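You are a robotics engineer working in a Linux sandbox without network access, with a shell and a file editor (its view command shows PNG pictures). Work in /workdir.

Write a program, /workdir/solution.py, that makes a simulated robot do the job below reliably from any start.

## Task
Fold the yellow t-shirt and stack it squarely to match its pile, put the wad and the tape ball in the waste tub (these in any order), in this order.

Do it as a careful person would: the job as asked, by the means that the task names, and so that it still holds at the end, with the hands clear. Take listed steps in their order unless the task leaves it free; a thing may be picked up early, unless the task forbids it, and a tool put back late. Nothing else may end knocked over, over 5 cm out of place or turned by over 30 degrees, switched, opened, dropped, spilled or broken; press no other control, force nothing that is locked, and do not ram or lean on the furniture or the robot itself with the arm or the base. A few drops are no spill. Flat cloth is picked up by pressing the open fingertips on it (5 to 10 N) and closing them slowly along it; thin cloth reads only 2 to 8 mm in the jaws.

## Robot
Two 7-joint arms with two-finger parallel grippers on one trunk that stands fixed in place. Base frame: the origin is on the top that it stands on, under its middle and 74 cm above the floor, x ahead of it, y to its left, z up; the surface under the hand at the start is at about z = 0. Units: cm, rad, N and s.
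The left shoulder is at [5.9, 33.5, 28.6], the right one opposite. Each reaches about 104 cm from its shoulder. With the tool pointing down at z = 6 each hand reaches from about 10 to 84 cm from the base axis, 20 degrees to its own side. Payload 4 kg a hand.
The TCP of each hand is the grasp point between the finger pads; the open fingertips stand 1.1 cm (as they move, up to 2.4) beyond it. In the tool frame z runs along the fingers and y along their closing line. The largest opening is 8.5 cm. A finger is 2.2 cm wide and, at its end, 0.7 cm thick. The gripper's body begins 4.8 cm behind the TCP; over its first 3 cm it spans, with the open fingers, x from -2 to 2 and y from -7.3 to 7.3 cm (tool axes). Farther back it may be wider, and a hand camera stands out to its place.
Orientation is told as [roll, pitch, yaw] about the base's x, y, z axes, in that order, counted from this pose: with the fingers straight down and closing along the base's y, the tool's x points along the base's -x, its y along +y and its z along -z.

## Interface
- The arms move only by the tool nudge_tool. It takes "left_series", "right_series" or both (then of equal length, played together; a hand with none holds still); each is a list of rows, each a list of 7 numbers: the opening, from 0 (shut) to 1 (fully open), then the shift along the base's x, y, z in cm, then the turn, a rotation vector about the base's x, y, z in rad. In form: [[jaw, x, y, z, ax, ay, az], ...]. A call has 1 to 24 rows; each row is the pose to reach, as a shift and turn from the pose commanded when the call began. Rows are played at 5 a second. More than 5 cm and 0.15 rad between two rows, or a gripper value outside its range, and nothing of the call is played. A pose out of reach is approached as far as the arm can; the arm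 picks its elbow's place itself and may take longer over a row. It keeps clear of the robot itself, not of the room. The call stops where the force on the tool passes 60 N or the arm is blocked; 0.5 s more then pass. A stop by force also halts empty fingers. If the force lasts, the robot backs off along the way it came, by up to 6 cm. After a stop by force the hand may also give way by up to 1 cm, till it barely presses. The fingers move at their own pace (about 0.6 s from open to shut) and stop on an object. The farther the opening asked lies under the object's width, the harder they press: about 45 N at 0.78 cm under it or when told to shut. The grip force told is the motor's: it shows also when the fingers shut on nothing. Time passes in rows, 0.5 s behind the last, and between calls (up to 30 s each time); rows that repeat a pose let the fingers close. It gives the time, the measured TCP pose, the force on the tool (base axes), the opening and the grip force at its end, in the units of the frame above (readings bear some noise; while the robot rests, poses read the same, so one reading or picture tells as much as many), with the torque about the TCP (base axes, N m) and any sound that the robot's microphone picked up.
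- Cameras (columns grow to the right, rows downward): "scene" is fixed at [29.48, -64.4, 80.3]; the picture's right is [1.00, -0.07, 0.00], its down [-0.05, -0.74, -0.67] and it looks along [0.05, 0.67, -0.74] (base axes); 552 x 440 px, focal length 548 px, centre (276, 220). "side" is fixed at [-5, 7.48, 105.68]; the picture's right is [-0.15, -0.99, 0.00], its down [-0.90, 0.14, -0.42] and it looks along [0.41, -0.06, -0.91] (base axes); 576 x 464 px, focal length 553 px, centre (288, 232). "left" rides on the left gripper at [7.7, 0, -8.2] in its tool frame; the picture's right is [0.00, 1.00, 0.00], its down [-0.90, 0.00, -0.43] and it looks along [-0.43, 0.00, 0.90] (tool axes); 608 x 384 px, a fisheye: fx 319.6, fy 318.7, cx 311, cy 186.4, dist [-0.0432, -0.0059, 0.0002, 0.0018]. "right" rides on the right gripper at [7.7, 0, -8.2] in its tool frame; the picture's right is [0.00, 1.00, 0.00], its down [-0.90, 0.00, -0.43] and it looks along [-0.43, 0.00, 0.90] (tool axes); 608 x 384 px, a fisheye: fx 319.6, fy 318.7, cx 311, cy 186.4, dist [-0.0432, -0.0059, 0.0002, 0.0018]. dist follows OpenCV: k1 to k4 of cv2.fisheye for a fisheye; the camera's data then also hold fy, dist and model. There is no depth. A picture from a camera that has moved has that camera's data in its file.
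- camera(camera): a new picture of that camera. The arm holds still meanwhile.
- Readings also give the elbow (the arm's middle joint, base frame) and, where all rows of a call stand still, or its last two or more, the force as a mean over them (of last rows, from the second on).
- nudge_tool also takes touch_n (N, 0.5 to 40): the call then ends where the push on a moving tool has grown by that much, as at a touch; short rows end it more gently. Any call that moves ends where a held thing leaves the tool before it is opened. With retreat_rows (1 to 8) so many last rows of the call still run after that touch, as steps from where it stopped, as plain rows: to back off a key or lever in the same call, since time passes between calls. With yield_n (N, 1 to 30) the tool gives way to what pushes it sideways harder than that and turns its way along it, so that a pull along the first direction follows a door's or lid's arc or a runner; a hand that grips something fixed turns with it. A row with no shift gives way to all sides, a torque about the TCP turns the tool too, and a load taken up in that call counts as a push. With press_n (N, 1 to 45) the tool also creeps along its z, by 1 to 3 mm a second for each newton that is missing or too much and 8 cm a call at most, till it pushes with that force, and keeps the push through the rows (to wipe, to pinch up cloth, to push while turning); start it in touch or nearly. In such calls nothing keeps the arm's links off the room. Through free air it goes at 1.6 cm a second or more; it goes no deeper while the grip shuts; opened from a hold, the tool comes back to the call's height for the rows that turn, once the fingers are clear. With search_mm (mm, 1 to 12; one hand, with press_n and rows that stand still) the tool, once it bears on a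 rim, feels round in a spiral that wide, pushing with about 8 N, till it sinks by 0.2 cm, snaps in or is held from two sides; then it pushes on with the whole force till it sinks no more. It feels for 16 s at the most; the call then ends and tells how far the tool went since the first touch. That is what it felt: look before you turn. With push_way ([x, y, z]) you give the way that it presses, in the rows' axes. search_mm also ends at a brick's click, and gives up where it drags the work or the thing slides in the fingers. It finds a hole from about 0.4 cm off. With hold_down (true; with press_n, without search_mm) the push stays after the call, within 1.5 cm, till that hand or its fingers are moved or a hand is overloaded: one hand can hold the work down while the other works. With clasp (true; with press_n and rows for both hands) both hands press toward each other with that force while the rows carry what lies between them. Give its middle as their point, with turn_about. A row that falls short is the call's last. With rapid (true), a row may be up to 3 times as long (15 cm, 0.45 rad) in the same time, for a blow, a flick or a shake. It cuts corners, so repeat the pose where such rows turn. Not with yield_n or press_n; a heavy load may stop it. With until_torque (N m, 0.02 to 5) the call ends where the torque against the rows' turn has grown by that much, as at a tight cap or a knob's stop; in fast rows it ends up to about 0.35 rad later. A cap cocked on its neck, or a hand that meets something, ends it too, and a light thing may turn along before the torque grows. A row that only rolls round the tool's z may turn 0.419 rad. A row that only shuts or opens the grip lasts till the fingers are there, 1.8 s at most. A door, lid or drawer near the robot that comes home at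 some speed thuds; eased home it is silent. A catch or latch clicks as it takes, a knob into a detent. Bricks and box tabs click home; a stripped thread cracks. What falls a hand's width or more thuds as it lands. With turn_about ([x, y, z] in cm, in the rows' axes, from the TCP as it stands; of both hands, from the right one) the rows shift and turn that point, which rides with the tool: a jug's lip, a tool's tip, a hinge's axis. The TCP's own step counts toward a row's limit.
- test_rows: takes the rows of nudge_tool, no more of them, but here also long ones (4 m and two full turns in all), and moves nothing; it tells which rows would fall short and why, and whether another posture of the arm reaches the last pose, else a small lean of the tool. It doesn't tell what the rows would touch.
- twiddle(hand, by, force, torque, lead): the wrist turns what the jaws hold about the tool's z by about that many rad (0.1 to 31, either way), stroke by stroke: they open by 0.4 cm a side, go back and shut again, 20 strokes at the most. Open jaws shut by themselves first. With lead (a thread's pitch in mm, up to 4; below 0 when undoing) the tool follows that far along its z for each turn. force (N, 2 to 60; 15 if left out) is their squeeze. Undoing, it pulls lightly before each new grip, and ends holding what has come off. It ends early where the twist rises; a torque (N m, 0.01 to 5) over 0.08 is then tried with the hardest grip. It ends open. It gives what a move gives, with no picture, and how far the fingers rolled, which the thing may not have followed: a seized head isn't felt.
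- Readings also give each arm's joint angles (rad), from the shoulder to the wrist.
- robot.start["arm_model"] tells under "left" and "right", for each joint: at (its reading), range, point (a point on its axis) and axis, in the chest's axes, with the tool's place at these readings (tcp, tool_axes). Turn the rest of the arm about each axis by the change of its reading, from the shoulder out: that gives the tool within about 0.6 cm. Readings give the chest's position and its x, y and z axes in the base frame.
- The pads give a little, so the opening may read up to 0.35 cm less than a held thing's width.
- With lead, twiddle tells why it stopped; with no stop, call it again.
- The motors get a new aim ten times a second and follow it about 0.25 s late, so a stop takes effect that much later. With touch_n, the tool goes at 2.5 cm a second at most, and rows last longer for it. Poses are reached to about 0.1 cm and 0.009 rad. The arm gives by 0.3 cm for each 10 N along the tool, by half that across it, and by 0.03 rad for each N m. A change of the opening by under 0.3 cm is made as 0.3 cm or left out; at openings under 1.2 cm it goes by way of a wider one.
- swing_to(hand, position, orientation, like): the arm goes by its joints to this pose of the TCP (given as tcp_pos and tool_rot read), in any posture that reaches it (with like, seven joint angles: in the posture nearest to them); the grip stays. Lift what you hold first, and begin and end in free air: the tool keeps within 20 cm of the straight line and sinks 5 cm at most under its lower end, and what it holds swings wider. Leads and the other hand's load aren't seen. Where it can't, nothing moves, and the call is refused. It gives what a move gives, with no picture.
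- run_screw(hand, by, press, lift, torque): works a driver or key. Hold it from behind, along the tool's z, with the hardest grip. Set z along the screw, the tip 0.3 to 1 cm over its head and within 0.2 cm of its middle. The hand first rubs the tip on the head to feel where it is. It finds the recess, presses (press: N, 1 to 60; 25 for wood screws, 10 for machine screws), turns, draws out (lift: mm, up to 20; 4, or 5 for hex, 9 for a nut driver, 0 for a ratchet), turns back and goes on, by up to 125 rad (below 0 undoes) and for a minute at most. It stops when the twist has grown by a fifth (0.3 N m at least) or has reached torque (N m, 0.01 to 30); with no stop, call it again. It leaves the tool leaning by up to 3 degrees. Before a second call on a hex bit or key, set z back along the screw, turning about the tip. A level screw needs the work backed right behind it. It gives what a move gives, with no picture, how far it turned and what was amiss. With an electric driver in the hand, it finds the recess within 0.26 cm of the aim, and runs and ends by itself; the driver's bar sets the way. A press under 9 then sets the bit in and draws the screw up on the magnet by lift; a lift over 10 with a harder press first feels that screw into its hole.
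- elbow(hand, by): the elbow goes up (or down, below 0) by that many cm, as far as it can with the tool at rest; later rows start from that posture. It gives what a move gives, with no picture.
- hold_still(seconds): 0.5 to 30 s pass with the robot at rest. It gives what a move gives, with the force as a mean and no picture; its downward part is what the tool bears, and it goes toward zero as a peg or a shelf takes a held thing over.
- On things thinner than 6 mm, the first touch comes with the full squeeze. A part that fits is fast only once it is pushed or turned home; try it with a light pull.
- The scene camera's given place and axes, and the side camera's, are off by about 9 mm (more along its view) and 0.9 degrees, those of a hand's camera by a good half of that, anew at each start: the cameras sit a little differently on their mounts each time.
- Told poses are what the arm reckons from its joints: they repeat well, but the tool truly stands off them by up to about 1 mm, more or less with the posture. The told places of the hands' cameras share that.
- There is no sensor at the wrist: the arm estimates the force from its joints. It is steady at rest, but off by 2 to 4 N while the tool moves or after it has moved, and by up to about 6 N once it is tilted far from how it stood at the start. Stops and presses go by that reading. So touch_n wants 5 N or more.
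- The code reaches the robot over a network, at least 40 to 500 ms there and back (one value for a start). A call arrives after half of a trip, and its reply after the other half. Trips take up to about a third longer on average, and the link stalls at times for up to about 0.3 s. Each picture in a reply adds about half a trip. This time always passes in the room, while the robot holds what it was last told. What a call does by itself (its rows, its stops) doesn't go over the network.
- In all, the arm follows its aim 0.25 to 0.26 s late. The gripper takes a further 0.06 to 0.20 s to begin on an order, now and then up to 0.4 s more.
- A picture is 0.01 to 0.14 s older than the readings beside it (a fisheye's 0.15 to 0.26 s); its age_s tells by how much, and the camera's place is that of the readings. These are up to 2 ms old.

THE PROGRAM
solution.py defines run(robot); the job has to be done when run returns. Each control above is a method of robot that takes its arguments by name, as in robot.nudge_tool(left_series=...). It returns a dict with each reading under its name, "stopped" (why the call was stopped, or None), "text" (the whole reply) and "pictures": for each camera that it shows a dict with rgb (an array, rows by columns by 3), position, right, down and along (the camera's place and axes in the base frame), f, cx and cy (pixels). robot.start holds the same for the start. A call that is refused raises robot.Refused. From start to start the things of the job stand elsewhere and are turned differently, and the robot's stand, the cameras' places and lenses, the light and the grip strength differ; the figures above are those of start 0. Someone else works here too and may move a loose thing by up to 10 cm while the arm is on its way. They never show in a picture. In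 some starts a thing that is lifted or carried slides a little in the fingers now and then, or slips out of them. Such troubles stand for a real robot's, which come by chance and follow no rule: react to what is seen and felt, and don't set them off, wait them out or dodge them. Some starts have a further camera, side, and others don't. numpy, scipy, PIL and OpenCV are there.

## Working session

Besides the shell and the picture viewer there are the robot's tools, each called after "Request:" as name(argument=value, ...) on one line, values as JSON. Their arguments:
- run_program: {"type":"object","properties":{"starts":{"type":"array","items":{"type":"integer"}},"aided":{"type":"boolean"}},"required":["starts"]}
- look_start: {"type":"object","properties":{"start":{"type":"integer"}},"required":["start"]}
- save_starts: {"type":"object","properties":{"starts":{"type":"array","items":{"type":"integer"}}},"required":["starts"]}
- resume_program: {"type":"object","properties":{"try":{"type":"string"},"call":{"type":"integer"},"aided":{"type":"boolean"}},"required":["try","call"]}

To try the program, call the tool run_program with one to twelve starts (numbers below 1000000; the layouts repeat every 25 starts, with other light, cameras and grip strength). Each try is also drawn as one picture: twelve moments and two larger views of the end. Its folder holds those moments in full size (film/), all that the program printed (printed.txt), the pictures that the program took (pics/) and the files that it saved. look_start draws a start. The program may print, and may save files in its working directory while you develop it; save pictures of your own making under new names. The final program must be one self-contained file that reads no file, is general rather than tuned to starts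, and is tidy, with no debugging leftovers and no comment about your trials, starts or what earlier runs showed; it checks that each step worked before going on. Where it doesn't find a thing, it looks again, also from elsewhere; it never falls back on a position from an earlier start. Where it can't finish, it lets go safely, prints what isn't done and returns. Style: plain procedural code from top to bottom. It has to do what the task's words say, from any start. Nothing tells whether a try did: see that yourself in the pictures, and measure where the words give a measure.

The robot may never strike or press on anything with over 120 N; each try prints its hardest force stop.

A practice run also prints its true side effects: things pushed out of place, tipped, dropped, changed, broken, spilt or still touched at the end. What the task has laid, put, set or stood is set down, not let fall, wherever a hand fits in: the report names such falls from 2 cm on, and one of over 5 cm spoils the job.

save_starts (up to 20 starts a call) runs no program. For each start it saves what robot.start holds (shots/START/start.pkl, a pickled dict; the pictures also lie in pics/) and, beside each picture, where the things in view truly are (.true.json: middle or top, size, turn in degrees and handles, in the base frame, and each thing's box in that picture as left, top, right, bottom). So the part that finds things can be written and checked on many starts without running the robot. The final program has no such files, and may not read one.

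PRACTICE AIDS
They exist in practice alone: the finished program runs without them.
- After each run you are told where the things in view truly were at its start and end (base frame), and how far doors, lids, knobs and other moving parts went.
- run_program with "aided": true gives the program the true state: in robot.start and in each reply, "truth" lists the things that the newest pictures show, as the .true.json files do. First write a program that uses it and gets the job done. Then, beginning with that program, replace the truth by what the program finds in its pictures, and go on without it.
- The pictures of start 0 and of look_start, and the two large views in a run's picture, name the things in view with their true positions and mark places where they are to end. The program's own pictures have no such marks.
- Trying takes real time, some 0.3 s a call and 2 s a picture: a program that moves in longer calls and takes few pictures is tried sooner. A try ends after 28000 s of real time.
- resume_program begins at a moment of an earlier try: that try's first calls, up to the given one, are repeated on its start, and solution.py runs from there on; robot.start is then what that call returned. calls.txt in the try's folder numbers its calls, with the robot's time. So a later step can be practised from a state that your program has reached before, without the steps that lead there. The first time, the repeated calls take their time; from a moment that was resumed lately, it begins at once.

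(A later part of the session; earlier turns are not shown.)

```bash
cd /workdir && cat p2.py
```

```text
# ---------------------------------------------------------------------------- seeing

def past_fingers(right, down, jaw):
    """Whether pixels, counted from a hand picture's centre, see past the gripper."""
    between = (abs(right) < 84 - 0.1 * down) & (jaw > 8)
    fingers = (down > 42 - 1.5 * (8.5 - jaw)) & (abs(right) < 115 + 0.9 * down) & ~between
    return (np.hypot(right, down) < 295) & (abs(down) < 180) & ~fingers


def make_view(hand, picture):
    """A picture with the bench's colour taken as white, and a mask of where the robot is not."""
    rgb = np.float32(picture["rgb"])
    view = {"hand": hand, "place": np.array(picture["position"], float), "lens": picture,
            "axes": np.array([picture["right"], picture["down"], picture["along"]], float)}
    rows, columns = np.indices(rgb.shape[:2])
    right, down = columns - picture["cx"], rows - picture["cy"]
    angle = np.hypot(right, down) / picture["f"] + 1e-6
    rays = np.dstack([right, down, angle * picture["f"] / np.tan(angle + 0.05 * angle ** 3)])
    rays = rays / norm(rays)[..., None] @ view["axes"]
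    clear = angle < 0.96
    for arm in HANDS:
        for ball in arm_balls(arm, state["pose"][arm], read(arm, "elbow"))[12 * (arm == hand):]:
            toward = ball[:3] - view["place"]
            clear &= rays @ toward < np.sqrt(max(toward @ toward - (ball[3] + 1) ** 2, 0))
    pale = rgb[clear & (rgb.min(2) > 0.7 * rgb.max(2))]
    white = np.median(pale[pale.sum(1) >= np.median(pale.sum(1))], 0)
    colour = rgb / white
    gripper = ~past_fingers(right, down, state["pose"][hand][6])
    gripper &= (colour.max(2) < 0.55) & (np.ptp(colour, 2) < 0.1)
    return {**view, "colour": colour, "clear": np.uint8(clear & ~grow(gripper, 0.5))}


def take_view(hand):
    return make_view(hand, state["robot"].camera(camera=hand)["pictures"][hand])


def camera_pose(view, errors=None):
    """The camera's place and axes, with the error of its mount taken out."""
    error = (errors or state["mount"])[view["hand"]]
    return view["place"] + error[:3] @ view["axes"], rotation(error[3:]).T @ view["axes"]


def project(view, points):
    place, axes = camera_pose(view)
    lens, local = view["lens"], (points - place) @ axes.T
    off_axis = np.maximum(norm(local[..., :2]), 1e-9)
    angle = np.arctan2(off_axis, local[..., 2])
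    scale = angle * np.polyval([*lens["dist"][::-1], 1], angle ** 2) / off_axis
    pixels = local[..., :2] * scale[..., None] * [lens["f"], lens["fy"]] + [lens["cx"], lens["cy"]]
    return np.float32(pixels - 0.5)


def flatten(view, z):
    """The view on the bench's grid at height z, and where it shows that grid."""
    pixels = project(view, at_height(GRID, z))
    return (cv2.remap(view["colour"], pixels, None, cv2.INTER_LINEAR, borderMode=cv2.BORDER_REPLICATE),
            cv2.remap(view["clear"], pixels, None, cv2.INTER_NEAREST) > 0)


def calibrate(views):
    """The errors of the cameras' mounts that make the rays to common features meet."""
    sift = cv2.SIFT_create(1500, contrastThreshold=0.012, enable_precise_upscale=True)
    features = []
    for view in views:
        colour, seen = flatten(view, 4)
        grey = np.uint8(np.clip(180 * colour.mean(2), 0, 255))
        keys, marks = sift.detectAndCompute(grey, np.uint8(shrink(seen, 1.6)))
        if len(keys) > 1:
            points = at_height(CORNER + np.array([key.pt for key in keys]) / PER_CM, 4)
            place, axes = camera_pose(view)
            rays = (points - place) @ axes.T
            features.append((view, points, rays / norm(rays)[:, None], marks))
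    pairs = []
    for one, two in itertools.combinations(features, 2):
        matches = [(best.queryIdx, best.trainIdx)
                   for best, second in cv2.BFMatcher().knnMatch(one[3], two[3], k=2)
                   if best.distance < 0.7 * second.distance
                   and norm(one[1][best.queryIdx] - two[1][best.trainIdx]) < 5]
        if matches and norm(one[0]["place"] - two[0]["place"]) > 4:
            first, second = np.transpose(matches)
            pairs.append((one[0], one[2][first], two[0], two[2][second]))

    def errors(x):
        return dict(zip(HANDS, x.reshape(2, 6) * [0.3, 0.3, 0.4, 0.006, 0.006, 0.006]))

    def residuals(x, tolerance):
        misses = [x]
        for view_a, rays_a, view_b, rays_b in pairs:
            (from_a, axes_a), (from_b, axes_b) = (camera_pose(v, errors(x)) for v in (view_a, view_b))
            a, b = rays_a @ axes_a, rays_b @ axes_b
            across_a, across_b = np.cross(from_b - from_a, a), np.cross(from_b - from_a, b)
            miss = (across_a * b).sum(1) / np.hypot(norm(across_a), norm(across_b)) / tolerance
            misses.append(np.sign(miss) * np.sqrt(2 * np.log1p(miss ** 2)))
        return np.concatenate(misses)

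    x = np.zeros(12)
    for tolerance in (0.01, 0.003, 0.0015):
        x = least_squares(residuals, x, args=(tolerance,)).x
    state["mount"] = errors(x)


def disc(radius):
    return cv2.getStructuringElement(cv2.MORPH_ELLIPSE, (2 * round(radius * PER_CM) + 1,) * 2)


def grow(mask, radius):
    return cv2.dilate(np.uint8(mask), disc(radius)) > 0


def shrink(mask, radius):
    return cv2.erode(np.uint8(mask), disc(radius)) > 0


def filled(outline):
    cells = np.int32(np.round((outline - CORNER) * PER_CM))
    return cv2.fillPoly(np.zeros(GRID.shape[:2], np.uint8), [cells], 1) > 0


def sample(layer, points):
    cells = np.moveaxis((points - CORNER)[..., ::-1] * PER_CM, -1, 0)
    return ndimage.map_coordinates(np.float32(layer), cells, order=1, mode="nearest")


def area(outline):
    return cv2.contourArea(np.float32(outline))


def centre(outline):
    moments = cv2.moments(np.float32(outline))
    return np.array([moments["m10"], moments["m01"]]) / moments["m00"]


def outlines(mask, least):
    """Anticlockwise outlines of the mask's parts that are over `least` cm2, largest first."""
    found = cv2.findContours(np.uint8(mask), cv2.RETR_EXTERNAL, cv2.CHAIN_APPROX_NONE)[0]
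    found = [CORNER + cells[::-1, 0] / PER_CM for cells in found]
    return sorted((outline for outline in found if area(outline) > least), key=area, reverse=True)


def is_yellow(colour):
    red, green, blue = np.moveaxis(colour, -1, 0)
    return grow(shrink((blue < 0.6 * green) & (green > 0.68 * red) & (green < red), 0.2), 0.2)


def is_brown(colour):
    red, green, blue = np.moveaxis(colour, -1, 0)
    return (blue < 0.55 * red) & (green < 0.7 * red) & (red > 0.2)


def is_grey(colour):
    return colour.min(-1) > 0.8 * colour.max(-1)


def is_bench(colour):
    return is_grey(colour) & (colour.mean(-1) > 0.5)


def blue_patches(colour, outline):
    """Outlines of the blue part of the print, which is on the front of a shirt."""
    return outlines(filled(outline) & (colour[..., 2] > 1.25 * colour[..., 0]), 12)


def square_corners(outline, leg):
    """The outline's right-angled corners with straight legs: (flaw, place, way along each leg)."""
    closed = np.vstack([outline, outline[:1]])
    along = np.r_[0, np.cumsum(norm(np.diff(closed, axis=0)))]
    points = np.column_stack([np.interp(np.arange(0, along[-1], 0.1), along, c) for c in closed.T])
    points = ndimage.gaussian_filter1d(points, 1.5, axis=0, mode="wrap")
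    ahead, behind = (np.roll(points, shift, 0) - points for shift in (-20, 20))
    angle = (heading(behind.T) - heading(ahead.T)) % (2 * np.pi)
    sharpest = angle == ndimage.minimum_filter1d(angle, 30, mode="wrap")
    corners = []
    for i in np.flatnonzero(sharpest & (angle < 2.4)):
        legs = [points.take(i + sign * np.arange(3 + leg, 10 * leg, dtype=int), 0, mode="wrap")
                for sign in (1, -1)]
        fits = [np.linalg.svd(part - part.mean(0), full_matrices=False) for part in legs]
        ways = np.array([fit.Vh[0] * np.sign(fit.Vh[0] @ (part[-1] - part[0]))
                         for fit, part in zip(fits, legs)])
        if abs(ways[0] @ ways[1]) < 0.6:
            back = np.linalg.solve(ways.T * [1, -1], legs[0].mean(0) - legs[1].mean(0))[0]
            place = legs[0].mean(0) - back * ways[0]
            crooked = sum(fit.S[1] / fit.S[0] for fit in fits)
            blunt = norm(points - place).min() / leg
            corners.append((abs(ways[0] @ ways[1]) + 2 * crooked + blunt, place, ways))
    return corners
```

```bash
cd /workdir && cat p3.py
```

```text
def blur(layer, width):
    return cv2.GaussianBlur(np.float32(layer), (0, 0), width * PER_CM)


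def merged(views, heights, measure):
    """Per cell, the views' median of a measure's least value over the heights; nan where unseen."""
    layers = []
    for view in views:
        flats = [flatten(view, z) for z in heights]
        layers.append(np.min([np.where(seen, measure(colour), np.nan) for colour, seen in flats], 0))
    return np.ma.median(np.ma.masked_invalid(layers), 0).filled(np.nan)


# ---------------------------------------------------------------------------- looking

def hidden_share(q, points):
    """The share of the points that the camera of a hand in this pose would not show."""
    x, y, z = ((at_height(points, 1) - q[:3]) @ tool_axes(q) - CAMERA).T
    down, along = -0.9 * x - 0.43 * z, -0.43 * x + 0.9 * z
    scale = 315 * np.arctan2(np.hypot(y, down), along) / np.hypot(y, down)
    return 1 - past_fingers(y * scale, down * scale, q[6]).mean()


def look_at(points, height, attempt=0, hands=HANDS, jaw=8.5):
    """A view of the points from above; every further attempt looks from somewhere else."""
    middle = (points.min(0) + points.max(0)) / 2
    over, height = middle + 4 * min(attempt, 2) * unit(2.4 * attempt), height + 4 * attempt
    choices = []
    for hand in hands:
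        rest = {OTHER[hand]: out_of_the_way(OTHER[hand], middle)}
        for turn, back in itertools.product(np.linspace(-2.4, 2.4, 7), (0, 0.22)):
            yaw = easy_yaw(hand, over) + turn
            q = pose(over + back * height * unit(yaw), height, yaw, -(0.2 + back) * unit(yaw), jaw)
            q[:3] -= tool_axes(q) @ CAMERA
            eased, cost = ease({hand: q}, others=rest)
            slant = norm((q[:3] + tool_axes(eased[hand]) @ CAMERA)[:2] - over) / height
            cost += 20 * hidden_share(eased[hand], points) + 8 * slant ** 2 + 0.2 * abs(turn)
            cost += 0.1 * max(25 - cdist(arm_balls(OTHER[hand], rest[OTHER[hand]])[:15, :2], points).min(), 0)
            choices.append((cost, hand, {**eased, **rest}))
    _, hand, goals = cheapest(choices)
    travel(goals)
    return take_view(hand)


def ring(middle, radius):
    return middle + radius * unit(np.linspace(0, 2 * np.pi, 16, endpoint=False)).T


def fit_tub(views, about):
    """The frame of the dark grey box of the tub's size that is headed about so, or None."""
    dark = merged(views, (0, TUB_HEIGHT), lambda colour: 1 - colour.max(2))
    tinted = merged(views, (3,), lambda colour: blur(np.ptp(colour, 2) / (colour.max(2) + 0.05), 0.3))
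    likely = (blur((dark > 0.3) & (tinted < 0.25), 4) > 0.45) & (norm(GRID) > 20)
    places = GRID[::2, ::2][likely[::2, ::2], None]
    dark = blur(np.nan_to_num(dark, nan=0.5), 0.15)
    inside, outside = (np.concatenate(np.linspace(corners, np.roll(corners, 1, 0), 14)[1:-1])
                       for corners in (box(np.zeros(3), TUB_SIZE + more) for more in (-0.9, 0.9)))
    fits = [(-0.09, None)]
    for turned in (about + np.linspace(-0.6, 0.6, 31))[:, None] * UP if len(places) else []:
        steps = sample(dark, on_bench(turned, inside) + places) - sample(dark, on_bench(turned, outside) + places)
        # The side that is in the wall's shadow counts little.
        contrast = np.sort(np.minimum(steps, 0.3).reshape(len(places), -1, 4).mean(1)) @ [0.1, 0.3, 0.3, 0.3]
        fits.append((-contrast.max(), turned + np.r_[places[contrast.argmax(), 0], 0]))
    return cheapest(fits)[1]


def fit_litter(name, views, allowed):
    """The place of the white creased wad or of the brown ball within the allowed cells, or None."""
    score = 0
    for view in views:
        colour, seen = flatten(view, 1.8)
        if name == "wad":
            grey = blur(colour.mean(2), 0.15)
            plain = ~grow(shrink(~is_bench(colour), 0.5), 1.7)
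            sign = np.minimum(abs(grey - blur(grey, 0.5)) / 0.03, 1) * plain
        else:
            sign = is_brown(colour)
        spot = blur(sign, 1.2) - 1.5 * blur(sign, 4)
        score = score + spot * ((spot > 0.08) & shrink(seen, 2) & allowed)
    if score.max() < 0.15:
        return None
    peak = GRID[np.unravel_index(score.argmax(), score.shape)]
    return GRID[(norm(GRID - peak) < 4) & (score > 0.4 * score.max())].mean(0)


def inside_walls(margin):
    return (GRID @ state["walls"][:, :2].T < state["walls"][:, 2] - margin).all(2)


def fit_parcels(views):
    """Heading and distance of the row of parcels: the line along which colour sets in most sharply."""
    cells, rises = GRID[merged(views, (0,), is_grey) < 0.5], []
    for angle in np.radians(np.arange(-70, 70, 0.5)):
        counts, distances = np.histogram(cells @ unit(angle), 280, (30, 100))
        rise = ndimage.gaussian_filter1d(np.float32(counts), 3, order=1)
        rises.append((rise.max(), angle, distances[rise.argmax()]))
    return max(rises)[1:]


def map_room(views, ahead, depth):
    """Set the arms' limits, and how far each cell is from the nearest thing beside the shirt."""
    forward, left, tub, heap = unit(ahead), unit(ahead + QUARTER), state["tub"], state["shirt"]
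    state["parcels"] = np.array([[*forward, depth]])
    state["walls"] = np.array([[*left, tub[:2] @ left + TUB_SIZE[1] / 2 + 3], [*forward, depth + 11],
                               [*-left, max(49, 36 - centre(heap) @ left)]])
    bare = shrink(grow((merged(views, (0,), is_bench) >= 0.5) | grow(filled(heap), 3), 0.6), 0.6)
    feet = norm(GRID[:, :, None] - [shoulder("left")[:2], shoulder("right")[:2], [0, 0]]).min(2)
    bare = (bare | (feet < 9)) & (feet > 5.5) & inside_walls([0, 11, 0])
    parts = ndimage.label(shrink(grow(bare, 2.8), 4) & inside_walls([2, 12, 2]) & (feet > 12))[0]
    state["bench"] = (parts == np.bincount(parts[parts > 0]).argmax()) & ~filled(box(tub, TUB_SIZE + 2))
    for name in LITTER:
        state[name] = fit_litter(name, views, state["bench"])
        if state[name] is not None:
            bare &= norm(GRID - state[name]) > LITTER_RADIUS
    inward, outward = (ndimage.distance_transform_edt(mask) for mask in (bare, ~bare))
    state["room"] = (inward - outward) / PER_CM


def take_stock(views):
    """Find the tub, the pile and the crumpled shirt in the views; tells whether all are there."""
    calibrate(views)
    ahead, depth = fit_parcels(views)
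    tub = fit_tub(views, ahead)
    yellow = outlines(shrink(grow(merged(views, (2,), is_yellow) >= 0.5, 0.8), 0.8), 150)[:2]
    if tub is None or len(yellow) < 2:
        return False
    heap, pile = sorted(yellow, key=lambda outline: area(outline) / rectangle(outline, 0)[1].prod())
    state.update(tub=tub, shirt=heap, pile=rectangle(pile, ahead))
    map_room(views, ahead, depth)
    return True


def survey():
    """Look over the bench with both hands, from more places if something is missing."""
    views = [make_view(hand, state["robot"].start["pictures"][hand]) for hand in HANDS]
    start = dict(state["pose"])
    middle = (start["left"][1] + start["right"][1]) / 2
    for ahead, aside, turn in ((42, 15, 1.5), (43, 19, 0), (32, 25, -0.5), (52, 15, 0.5), (27, 14, 0)):
        goals = {}
        for hand, q in start.items():
            xy = np.array([ahead, middle + SIDE[hand] * aside])
            yaw = easy_yaw(hand, xy) + turn * np.sign(q[3] - easy_yaw(hand, q[:2]))
            goals[hand] = pose(xy, 40, yaw, -0.25 * unit(yaw), 8.5)
        travel(goals)
        views += [take_view(hand) for hand in HANDS]
        if len(views) > 4 and take_stock(views):
            return
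    require(False, "the shirt, its pile or the tub is not to be seen")


def see_cloth(expected, z, without=None):
    """Colours and outline of the yellow cloth near where it is expected, seen whole from above."""
    for attempt in range(5):
        reach = norm(expected - centre(expected)).max()
        margin = centre(expected) + (1 + 3 / reach) * (expected - centre(expected))
        colour, seen = flatten(look_at(margin, np.clip(30 + reach, 42, 56), attempt), z)
        cloth = shrink(grow(is_yellow(colour), 0.4), 0.4)
        found = outlines(cloth if without is None else cloth & ~grow(filled(without), 1.5), 100)
        if found:
            expected = min(found, key=lambda outline: norm(centre(outline) - centre(margin)))
            if sample(shrink(seen, 0.5), expected).mean() > 0.995 - 0.02 * attempt:
                return colour, expected
    return require(False, "the cloth is not to be seen")


def see_shirt(z=0.3):
    colour, state["shirt"] = see_cloth(state["shirt"], z, without=box(*state["pile"]))
    return colour, state["shirt"]


def see_pile():
    """The pile's frame, headed for its collar (away from the print), and its size."""
    colour, outline = see_cloth(box(*state["pile"]), PILE_HEIGHT - 1)
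    patches = blue_patches(colour, outline)
    require(patches, "the pile's print is not to be seen")
    state["pile"] = rectangle(outline, heading(centre(outline) - centre(patches[0])))
    return state["pile"]


def see_tub(jaw=8.5):
    """The tub's frame and the view that shows it."""
    for attempt in range(4):
        view = look_at(box(state["tub"], TUB_SIZE + 6), 36, attempt, ["left"], jaw)
        tub = fit_tub([view], state["tub"][2])
        if tub is not None and norm(tub[:2] - state["tub"][:2]) < 15:
            state["tub"] = tub
            return tub, view
    return require(False, "the tub is not to be seen")


def see_litter(name):
    """Look where the thing was last seen, then all over the bench."""
    places = [] if state[name] is None else [state[name]] * 2
    places += list(on_bench(state["tub"], [[12, -12], [12, -38], [-10, -12], [0, -60]]))
    for attempt, place in enumerate(places):
        view = look_at(ring(place, 12), 38, min(attempt, 1))
        state[name] = fit_litter(name, [view], state["bench"] & (norm(GRID - place) < 25))
        if state[name] is not None:
            return state[name]
    return require(False, f"the {name} is not to be seen")
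```

```bash
cd /workdir && cat p4.py
```

```text
# ---------------------------------------------------------------------------- handling cloth

def holding(hands, least=0.08):
    return all(read(hand, "width") > least for hand in hands)


def hover(ways, jaw):
    """Bring the open hands over the starts of their ways; gives the poses in which they grip there."""
    grips = ease({hand: way[0] for hand, way in ways.items()})[0]
    travel({hand: pose(q[:2], 14, q[3], q[4:6], jaw) for hand, q in grips.items()})
    return {hand: q + pose(0, abs(tool_axes(q)[2, 0]), 0, 0, 0) for hand, q in grips.items()}


def let_go(hands, away=0):
    """Open the fingers a little while they shift away, then lift them off the cloth."""
    now = state["wanted"]
    move({hand: [pose(now[hand][:2] + away, jaw=3.6), pose(), pose(z=now[hand][2] + 2)] for hand in hands}, step=0.6)
    move({hand: [pose(z=now[hand][2] + 8)] for hand in hands})


def rub(ways, changes):
    """Press the open fingertips on the cloth at the start of each way, and move them on it."""
    grips = hover(ways, 3)
    if not move({hand: [q + pose(0, z, 0, 0, 3) for z in (3, 0.6)] for hand, q in grips.items()}, touch_n=15):
        state["clearance"] = min(state["clearance"] + 1.5, 5.5)
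        return False
    play([{hand: state["pose"][hand] + change for hand in grips} for change in [0] * 4 + changes],
         press_n=9, push_way=[0, 0, -1])
    state["wanted"].update({hand: q + pose(0, 0, 0, 0, 3) + changes[-1] for hand, q in grips.items()})
    return True


def pinch(ways):
    """Pinch up flat cloth at the start of each way; tells whether every hand has some."""
    if rub(ways, [pose(0, 0, 0, 0, -1.5), pose(0, 0, 0, 0, -3)]) and holding(ways):
        return True
    let_go(ways)
    return False


def scoop(ways, out, depth, thickness):
    """One finger holds a folded edge down while the other, lower one sweeps under all of its layers."""
    sweeps = {}
    for hand, q in hover(ways, depth + 1.4).items():
        closing = tool_axes(q)[:, 1] * np.sign(tool_axes(q)[:2, 1] @ out)
        sweep = []
        for jaw in [*np.arange(depth + 1.4, 1.3, -0.5), 0, 0, 0]:
            half = max(jaw, 1) / 2
            drawn_back = 5.7 - np.sqrt(5.7 ** 2 - (half - 0.6) ** 2)
            z = max(0.05 - (half + 0.7) * closing[2], thickness + half * closing[2]) - drawn_back
            sweep.append(q + pose(half * closing[:2] - depth * out, z, 0, 0, jaw))
        sweeps[hand] = [sweep[0] + pose(0, z, 0, 0, 0) for z in (5, 1)] + sweep
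    move(sweeps)
    if holding(ways, 0.7 * thickness):
        return True
    let_go(ways, 2 * out)
    return False


def carry(ways, step=3):
    """Take held cloth on to the end of the ways; tells whether it is still held there."""
    ahead, arrived = ways, False
    while not arrived:
        passed = sum(norm((way - state["pose"][hand])[:, :3]) for hand, way in ahead.items()).argmin()
        ahead = {hand: way[passed + 1:] for hand, way in ahead.items()}
        arrived = not all(len(way) for way in ahead.values()) or move(ahead, step)
    return holding(ways)


# ---------------------------------------------------------------------------- spreading

def mirrored(points):
    return np.vstack([points, np.array(points)[::-1] * [1, -1]])


def best_place(footprint, stations, work):
    """A frame with room for the footprint, in which `work` gives a low cost."""
    crowded = 0.3 * np.clip(2 - state["room"], 0, 4) ** 2 + 0.0015 * np.maximum(6 - state["room"], 0)
    coarse, origins = crowded[::PER_CM, ::PER_CM] - crowded.max(), GRID[::PER_CM, ::PER_CM].reshape(-1, 1, 2)

    def covered(corners):
        return cv2.fillPoly(np.zeros((121, 121)), [np.int32(60.5 + corners)], 1)

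    def askew(frame):
        return (frame[2] ** 2 + wrap(frame[2] + np.pi * (stations[0][1] < 0)) ** 2) / 2

    def cost(frame):
        cells = on_bench(frame, np.argwhere(covered(footprint).T) - 60)
        return sample(crowded, cells).sum() + askew(frame) + work(frame)

    # How far the hands have to reach at the stations picks one origin for each heading.
    choices = []
    for turned in np.radians(np.arange(-180, 180, 10))[:, None] * UP:
        shape = covered(on_bench(turned, footprint))
        rough = cv2.filter2D(coarse, -1, shape, borderType=cv2.BORDER_CONSTANT).ravel()
        rough += crowded.max() * shape.sum() + askew(turned)
        for hand, way in joined([abreast(turned, *station) for station in stations]).items():
            own, other = (norm(origins + way[:, :2] - shoulder(h)[:2]) for h in (hand, OTHER[hand]))
            mast = norm(origins + way[:, :2])
            rough += 0.02 * (np.maximum([28 - own, own - 68, 22 - other, 18 - mast], 0) ** 2).sum((0, 2))
        choices.append((rough.min(), turned + np.r_[origins[rough.argmin(), 0], 0]))
    best = cheapest((cost(frame), frame) for _, frame in sorted(choices, key=lambda choice: choice[0])[:9])
    for step in (3, 3, 1.5, 1):
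        for change in step * np.diag([1, 1, 0.03]):
            change[:2] -= 22 * change[2] * unit(best[1][2] + QUARTER)
            best = cheapest([best] + [(cost(frame), frame) for frame in best[1] + [change, -change]])
    return best[1]


def find_hem(outline):
    """The shirt's frame and width as told by a straight end between two square sides, or None twice."""
    edge = mirrored([[-back, SHIRT_WIDTH / 2] for back in range(2, 9)] + [[0, out] for out in range(1, 15)])
    fits = []
    for turned in np.radians(np.arange(360))[:, None] * UP:
        level, across = in_frame(turned, outline).T
        sides = across[abs(level.max() - level - 4.5) < 0.5]
        end = np.median(level[level > level.max() - 2]), (sides.min() + sides.max()) / 2
        frame = np.r_[on_bench(turned, end), turned[2]]
        fits.append((np.mean(cdist(on_bench(frame, edge), outline).min(1) ** 2) ** 0.5, frame))
    misfit, frame = cheapest(fits)
    if misfit > 0.8:
        return None, None
    left, right = outline[cdist(on_bench(frame, mirrored([[3, SHIRT_WIDTH / 2 + 3]])), outline).argmin(1)]
    return moved(between(left, right), -SHIRT_LENGTH), norm(left - right)


def collar(frame, outline):
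    """The place between the collar's two tips."""
    level, across = in_frame(frame, outline).T
    return outline[[np.where(side * across > 0, level, np.inf).argmin() for side in (1, -1)]].mean(0)


def shirt_axis(hem, outline):
    """The frame that runs from the collar to the middle of the hem."""
    end = on_bench(hem, [SHIRT_LENGTH, 0])
    return moved(np.r_[end, heading(end - collar(hem, outline))], -SHIRT_LENGTH)


def half_width(frame, outline, side, level):
    """How far the cloth reaches to one side at a level."""
    points = in_frame(frame, outline)
    return (side * points[abs(points[:, 0] - level) < 1, 1]).max(initial=0)


def lies_flat(hem, outline, slack):
    frame = shirt_axis(hem, outline)
    widths = np.array([[half_width(frame, outline, side, level) for side in (1, -1)]
                       for level in (SLEEVE_LEVEL, 24, 30, 36, 41)]) - SHIRT_WIDTH / 2
    return (abs(in_frame(frame, outline)[:, 0].min()) < 3.5 and abs(wrap(frame[2] - hem[2])) < 0.05 * slack
            and widths[0].min() > 0 and abs(widths[1:]).max() < slack)


def far_corners(outline):
    """Places to grip a crumpled shirt: two square corners far apart, or else its two ends."""
    pairs = [(one[0] + two[0] - 0.02 * min(norm(one[1] - two[1]), 25), one, two)
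             for one, two in itertools.combinations(square_corners(outline, 3), 2) if norm(one[1] - two[1]) > 16]
    if pairs:
        return [place + 1.3 * legs.sum(0) for _, place, legs in cheapest(pairs)[1:]]
    ends = outline[list(np.unravel_index(cdist(outline, outline).argmax(), [len(outline)] * 2))]
    return ends + 0.05 * (ends[::-1] - ends)


def cuffs(hem, outline):
    """Places to grip the sleeves of a shirt that lies roughly spread."""
    outward = unit(hem[2] + np.array([2, -2])).T
    return outline[(outline @ outward.T).argmax(0)] - 1.8 * outward


def shake_out(grips):
    """Lift the shirt at two places and draw it out so that its hem shows."""
    right, left = sorted(grips, key=lambda point: point[1])
    now = between(left, right)
    lift = [(now, 0, norm(left - right), 0), (now, 0, norm(left - right) - 2, 18)]
    stations = [(42, CUFF_SPAN, 41), (48, CUFF_SPAN, 38), (26, CUFF_SPAN, 28), (14, CUFF_SPAN - 2, 16),
                (9, 34, 4), (8, 32, 1.5)]
    footprint = mirrored([[6, 19], [16, 19], [36, 17], [47, 15]])

    def ways_to(place, span=np.inf):
        across = [(frame, 0, spacing, 40) for frame, spacing
                  in zip(frames_between(now, moved(place, 42))[1:], (28, 35, 41))]
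        return joined([abreast(frame, along, min(spacing, span), z) for frame, along, spacing, z
                       in lift + across + [(place, *station) for station in stations]])

    def work(place):
        return 0.5 * effort(ways_to(place), 2) + effort(joined([abreast(place, 33, 28, 0)]))

    place = best_place(footprint, stations[1::4], work)
    ways = ways_to(place)
    if pinch(ways):
        move({hand: way[1:2] for hand, way in ways.items()}, step=3)
        # The hands part only till the cloth between them is taut.
        if not move({hand: way[2:6] for hand, way in ways.items()}, touch_n=12) and state["reading"]["stopped"]:
            ways = ways_to(place, norm((state["pose"]["left"] - state["pose"]["right"])[:2]) - 2)
        carry(ways)
        let_go(ways)
        state["shirt"] = on_bench(place, footprint)


def lay_by_hem(hem, width, turn_over):
    """Lift the shirt by the corners of its hem and lay it down, collar first, where it folds well."""
    swapped = np.argmin([effort(joined([abreast(hem, SHIRT_LENGTH - 1, sign * 28, 0)])) - 4 * sign
                         for sign in (1, -1)])
    before, after = np.pi * swapped * UP, np.pi * (swapped != turn_over) * UP
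    lift = [(moved(hem, SHIRT_LENGTH - 1) + before, width - 3, 0), (moved(hem, 34) + before, 28, 24)]
    stations = [(along, 28 * np.cos(after[2]), z) for along, z in ((1, 46), (1, 42), (37, 5), (42, 1))]
    footprint = mirrored([[0, 6], [4, 13], [13, 20], [19, 16], [SHIRT_LENGTH + 3, 16]])

    def ways_to(place):
        across = [(frame, 28, 46) for frame in frames_between(moved(hem, 37) + before, place + after)[1:-1]]
        return joined([abreast(frame, 0, spacing, z) for frame, spacing, z in lift + across]
                      + [abreast(place, *station) for station in stations])

    def work(place):
        folds = [(SLEEVE_LEVEL, 18, 10), (SHIRT_LENGTH - 2, 15, 10)]
        stacking = [abreast(place, along, 13, 2, 0.15) for along in (42, 7)]
        stacking += [abreast(state["pile"][0], 0, 14, 5.5, 0.15)]
        return (0.5 * effort(ways_to(place), 2) + effort(joined(stacking, 2 * np.pi))
                + 3 * sum(folding_ways(place, side, folds)[0] for side in (1, -1)))

    place = best_place(footprint, stations[::3] + [(7, 13, 2), (42, 13, 2)], work)
    ways = ways_to(place)
    if pinch(ways):
        carry(ways)
        let_go(ways)
        state["shirt"] = on_bench(place, footprint)


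def spread_shirt():
    """Get the shirt to lie flat with its back up; gives its frame."""
    lays = 0
    for attempt in range(14):
        colour, outline = see_shirt()
        hem, width = find_hem(outline)
        shows_print = bool(blue_patches(colour, outline))
        if hem is not None and not shows_print and lies_flat(hem, outline, min(0.7 + 0.4 * attempt, 2.3)):
            return shirt_axis(hem, outline)
        if hem is None or lays == 3:
            shake_out(far_corners(outline) if hem is None else cuffs(hem, outline))
            lays = 0
        else:
            # On a shirt that lies doubled, the print shows while its hem lies back up.
            lay_by_hem(hem, width, turn_over=shows_print and in_frame(hem, outline)[:, 0].min() < 9)
            lays += 1
    return require(False, "the shirt does not come to lie flat")


# ---------------------------------------------------------------------------- folding

def folding_ways(frame, side, points):
    """Cost and ways of turning points (level, distance out, fold line) of one side over."""
    places = on_bench(frame, [(level, side * out) for level, out, _ in points])
    hands = min(itertools.permutations(HANDS, len(points)),
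                key=lambda order: norm(places - [shoulder(hand)[:2] for hand in order]).sum())
    choices = []
    for order in (hands, hands[::-1])[:1 + (0 < np.ptp(places[:, 1]) < 12)]:
        ways = joined([{hand: pose(on_bench(frame, [level, side * (line + (out - line) * np.cos(angle))]),
                                   0.8 * (out - line) * np.sin(angle) + np.sqrt(angle / np.pi), frame[2], 0, 0)
                        for hand, (level, out, line) in zip(order, points)}
                       for angle in np.linspace(0, np.pi, 7)])
        choices.append((effort(ways, 6), ways))
    return cheapest(choices)


def best_turned(ways):
    """The ways with each hand's camera on the side where it has room."""
    for hand, way in list(ways.items()):
        choices = [{**ways, **joined([{hand: q + pose(0, 0, turn, 0, 0)} for q in way], 2 * np.pi)}
                   for turn in (0, np.pi)]
        ways = min(choices, key=lambda turned: effort(turned, 6, 1.5))
    return ways


def make_room(ways, shift):
    """Slide the edge inward where a hand does not fit over it; that way then draws it out again."""
    starts = {hand: way[:1] for hand, way in ways.items()}
    for hand in ways:
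        inward = {hand: starts[hand] + pose(shift, 0, 0, 0, 0)}
        if effort({**starts, **inward}) < effort(starts) - 0.8:
            rub(inward, [pose(share * shift, 0, 0, 0, 0) for share in np.linspace(0, 1, 8)])
            starts.update(inward)
    return {hand: np.vstack([starts[hand], way[0] + pose(0, 1, 0, 0, 0), way[1:]]) for hand, way in ways.items()}


def fold_side(frame, side):
    """Fold one side in to the pile's width, by its sleeve and its hem; tells whether both are in."""
    half = state["size"][1] / 2
    for _ in range(4):
        level, across = in_frame(frame, state["shirt"]).T
        sleeve = np.argmax(np.minimum(side * across, 19.5) - 0.4 * abs(level - SLEEVE_LEVEL))
        ends = [(level[sleeve], min(side * across[sleeve], 19.5), 1.5, half + 0.3),
                (SHIRT_LENGTH - 2, half_width(frame, state["shirt"], side, SHIRT_LENGTH - 2), 1.15, half)]
        points = [(level, reach - inset, min(line, reach - inset - 2))
                  for level, reach, inset, line in ends if reach > half + 1.8]
        if not points:
            return True
        ways = make_room(best_turned(folding_ways(frame, side, points)[1]), -4 * side * frame_axes(frame)[1])
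        if pinch(ways):
            carry(ways)
            let_go(ways)
            state["folds"].append((ways, 0))
        see_shirt()
    return False


def measure_strip(frame):
    """The frame at the middle of the strip's hem, the strip's length, and the hem's two corners."""
    strip, (length, _) = rectangle(state["shirt"], frame[2])
    level, across = in_frame(strip, state["shirt"]).T
    hem = np.median(level[(level > 0) & (abs(across) < 4)])
    chest, waist = (on_bench(strip, [along, sum(side * half_width(strip, state["shirt"], side, along) / 2
                                                for side in (1, -1))]) for along in (7 - length / 2, 4))
    axis = np.r_[waist, heading(waist - chest)]
    return moved(axis, hem - 4), length / 2 + hem, state["shirt"][np.argmax([level + across, level - across], 1)]


def fold_hem_up(frame):
    """Fold the strip over to the pile's length; tells whether that gave a neat packet."""
    size = state["size"]
    for attempt in range(3):
        hem, length, (left, right) = measure_strip(frame)
        inset = 1.2 + 0.3 * attempt
        spacing, travelled = max(norm(left - right) - 2.4, 12.8), 2 * (length - size[0] - inset) - 2.7
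        arc = [(0.13, 7), (0.31, 13), (0.52, 17), (0.72, 13.5), (0.9, 8), (1, 3.5)]
        stations = [(between(left, right), 0, 0)] + [(hem, share * travelled, z) for share, z in arc]
        ways = joined([abreast(end, -inset - back, spacing, z, 0.15) for end, back, z in stations], 2 * np.pi)
        if pinch(ways):
            carry(ways)
            let_go(ways)
            state["folds"].append((ways, 0.8))
            state["shirt"] = box(moved(hem, size[0] / 2 - length), size)
            break
        see_shirt()
    outline = see_shirt(0.8)[1]
    length, width = rectangle(outline, frame[2])[1]
    bulge = width - area(outline) / (length - 1)
    return abs([length, width - bulge / 2] - size).max() < TOLERANCE and bulge < TOLERANCE


def unfold():
    """Take back the folds that were made, the last one first."""
    while state["folds"]:
        ways, height = state["folds"].pop()
        for way in ways.values():
            way[[0, -1], 2] = 1.5, height
        back = {hand: way[::-1] for hand, way in ways.items()}
        if pinch(back):
            carry(back)


# ---------------------------------------------------------------------------- stacking

def stacking_ways(fold, length, pile):
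    """The hands' ways from the packet's fold, up till it hangs, and down over the pile."""
    hang = length - 2.8
    lifted, over = moved(fold, -16), moved(moved(pile, -length / 2) - HANGING_SKEW * UP, length)
    stations = [(lifted, 16, 0), (lifted, 10, 12), (lifted, 3, 21)]
    stations += [(frame, 3, hang + 9) for frame in frames_between(lifted, over)]
    # The loose ends are drawn up over the pile's edge, so that none of them turns under.
    stations += [(over, along, z) for along, z in ((3, hang + 2.5), (-4, hang + 1.5), (7 - hang, 15),
                                                   (3 - hang, 10), (-hang, PILE_HEIGHT + 1.3))]
    ways = joined([abreast(frame, along, 13.2, z, 0.15) for frame, along, z in stations], 2 * np.pi)
    for way in ways.values():
        way[0, 4:6] -= 0.35 * unit(fold[2])
    return ways if effort(ways, 6) < 4 else best_turned(ways)


def turn_onto_pile(frame):
    """Lift the packet by its fold and lay it face up on the pile; tells whether it got there."""
    pile = see_pile()[0]
    for _ in range(3):
        packet, (length, _) = rectangle(see_shirt(0.8)[1], frame[2])
        fold = moved(packet, length / 2)
        fold[2] += wrap(heading(fold[:2] - collar(fold, state["shirt"])) - fold[2]) / 2
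        ways = stacking_ways(fold, length, pile)
        if scoop(ways, unit(fold[2]), 3, 0.8):
            break
    else:
        return False
    carry({hand: way[:8] for hand, way in ways.items()}, 1.5)
    # The packet has to stop swinging before it lands.
    state["reading"] = state["robot"].hold_still(seconds=3)
    if not holding(ways):
        carry({hand: way[7::-1] + pose(0, 1, 0, 0, 0) for hand, way in ways.items()})
        let_go(ways)
        return False
    carry({hand: way[7:] for hand, way in ways.items()}, 1.5)
    let_go(ways, -1.5 * unit(pile[2]))
    state["folds"].append((ways, PILE_HEIGHT + 0.6))
    return True


def covers_pile():
    """Whether the packet lies face up on the pile, edge on edge."""
    pile, size = state["pile"][0], state["size"]
    colour, outline = see_cloth(box(pile, size + 6), PILE_HEIGHT + 0.8)
    patches = [in_frame(pile, centre(patch)) for patch in blue_patches(colour, outline)]
    return (len(patches) == 1 and abs(patches[0] - [size[0] / 2 - PATCH_LEVEL, 0]).max() < TOLERANCE
            and (abs(in_frame(pile, outline)) - size / 2).max() < TOLERANCE)


def fold_and_stack():
    """Tells whether the shirt has come to lie neatly on its pile."""
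    # A fresh packet is a little fuller than the pressed shirts of the pile.
    state["size"] = see_pile()[1] + 0.9
    for _ in range(3):
        unfold()
        frame = spread_shirt()
        spread = state["shirt"]
        if (fold_side(frame, 1) and fold_side(frame, -1) and fold_hem_up(frame)
                and turn_onto_pile(frame) and covers_pile()):
            return True
        state["shirt"] = spread
    return False


# ---------------------------------------------------------------------------- litter

def lies_in_tub(name):
    tub, view = see_tub()
    colour = flatten(view, 2)[0]
    shows = is_grey(colour) & (colour.mean(2) > 0.55) if name == "wad" else is_brown(colour)
    return bool(outlines(shows & filled(box(tub, TUB_SIZE - 1.5)), 5))


def pick_up(name):
    """Grip the thing with the left hand and lift it; tells whether it is held."""
    place = see_litter(name)
    forward = state["walls"][1, :2]
    yaw = easy_yaw("left", place, heading(-forward))
    for _ in range(3):
        # The lean keeps the hand's camera off the things along the back of the bench.
        travel({"left": pose(place - 5 * forward, 14, yaw, 0.3 * forward, 8.5),
                "right": out_of_the_way("right", place)})
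        before = place
        place = fit_litter(name, [take_view("left")], state["bench"] & (norm(GRID - before) < 14))
        if place is None:
            return False
        state[name] = place
        if norm(place - before) < 2:
            break
    if (move({"left": [pose(place - 1.2 * forward, 5.5)]})
            and move({"left": [pose(place + 0.3 * forward, 0.7)]}, touch_n=8)):
        move({"left": [pose(jaw=0)] * 3})
    move({"left": [pose(z=14)]}, step=3)
    return holding(["left"], 1.5)


def put_in_tub(name):
    """Set the thing down on the tub's floor, in its own half; tells whether it lies there."""
    for _ in range(6):
        if pick_up(name):
            tub = see_tub(jaw=0)[0]
            place = on_bench(tub, np.array([0.4, 2.4]) * (1 if name == "wad" else -1))
            # The fingers open along the tub; across it, their links would jam between its walls.
            travel({"left": pose(place, 14, easy_yaw("left", place, tub[2] + QUARTER), 0, 0)})
            if holding(["left"], 1.5) and move({"left": [pose(z=7.5)]}):
                move({"left": [pose(z=1.2)]}, touch_n=8)
                move({"left": [pose(jaw=2 * LITTER_RADIUS + 0.9)] * 3 + [pose(z=14)]}, step=2)
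            if lies_in_tub(name):
                return True
    return False


# ---------------------------------------------------------------------------- the job

def begin(robot):
    state.update(robot=robot, reading=robot.start, chest=np.array(robot.start["chest position"]),
                 mount={}, shoulder={}, pose={}, wanted={}, folds=[], clearance=2.5)
    for hand in HANDS:
        state["mount"][hand] = np.zeros(6)
        state["shoulder"][hand] = state["chest"] + robot.start["arm_model"][hand]["point"][0] * (1 - UP)
        yaw = easy_yaw(hand, read(hand, "tcp_pos")[:2]) - SIDE[hand] * read(hand, "joint angles")[6]
        state["pose"][hand] = state["wanted"][hand] = measured_pose(hand, pose(yaw=yaw, jaw=8.5))
    # Till the bench has been seen, the arms go little farther to the sides than they stand.
    state["walls"] = np.array([[0, side, max(46, side * read(hand, "tcp_pos")[1] + 12,
                                             side * read(hand, "elbow")[1] + 7)] for hand, side in SIDE.items()])
    state["parcels"] = np.array([[1, 0, 55]])


def clear_hands():
    """Set down what is still held, and lift the hands."""
    full = [hand for hand in HANDS if state["pose"][hand][6] == 0 and holding([hand])]
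    if full:
        move({hand: [pose(z=1.5)] for hand in full}, touch_n=8)
        move({hand: [pose(jaw=5.5)] * 3 for hand in full})
    move({hand: [pose(z=max(state["pose"][hand][2], 18))] for hand in HANDS})


def run(robot):
    begin(robot)
    to_do = {"shirt": "the shirt is not neatly on its pile",
             **{name: f"the {name} is not in the tub" for name in LITTER}}
    try:
        survey()
        if fold_and_stack():
            del to_do["shirt"]
        for name in LITTER:
            if put_in_tub(name):
                del to_do[name]
    except (RuntimeError, robot.Refused) as trouble:
        print(f"Stopped: {trouble}.")
    clear_hands()
    if to_do:
        print(f"Not done: {'; '.join(to_do.values())}.")
```

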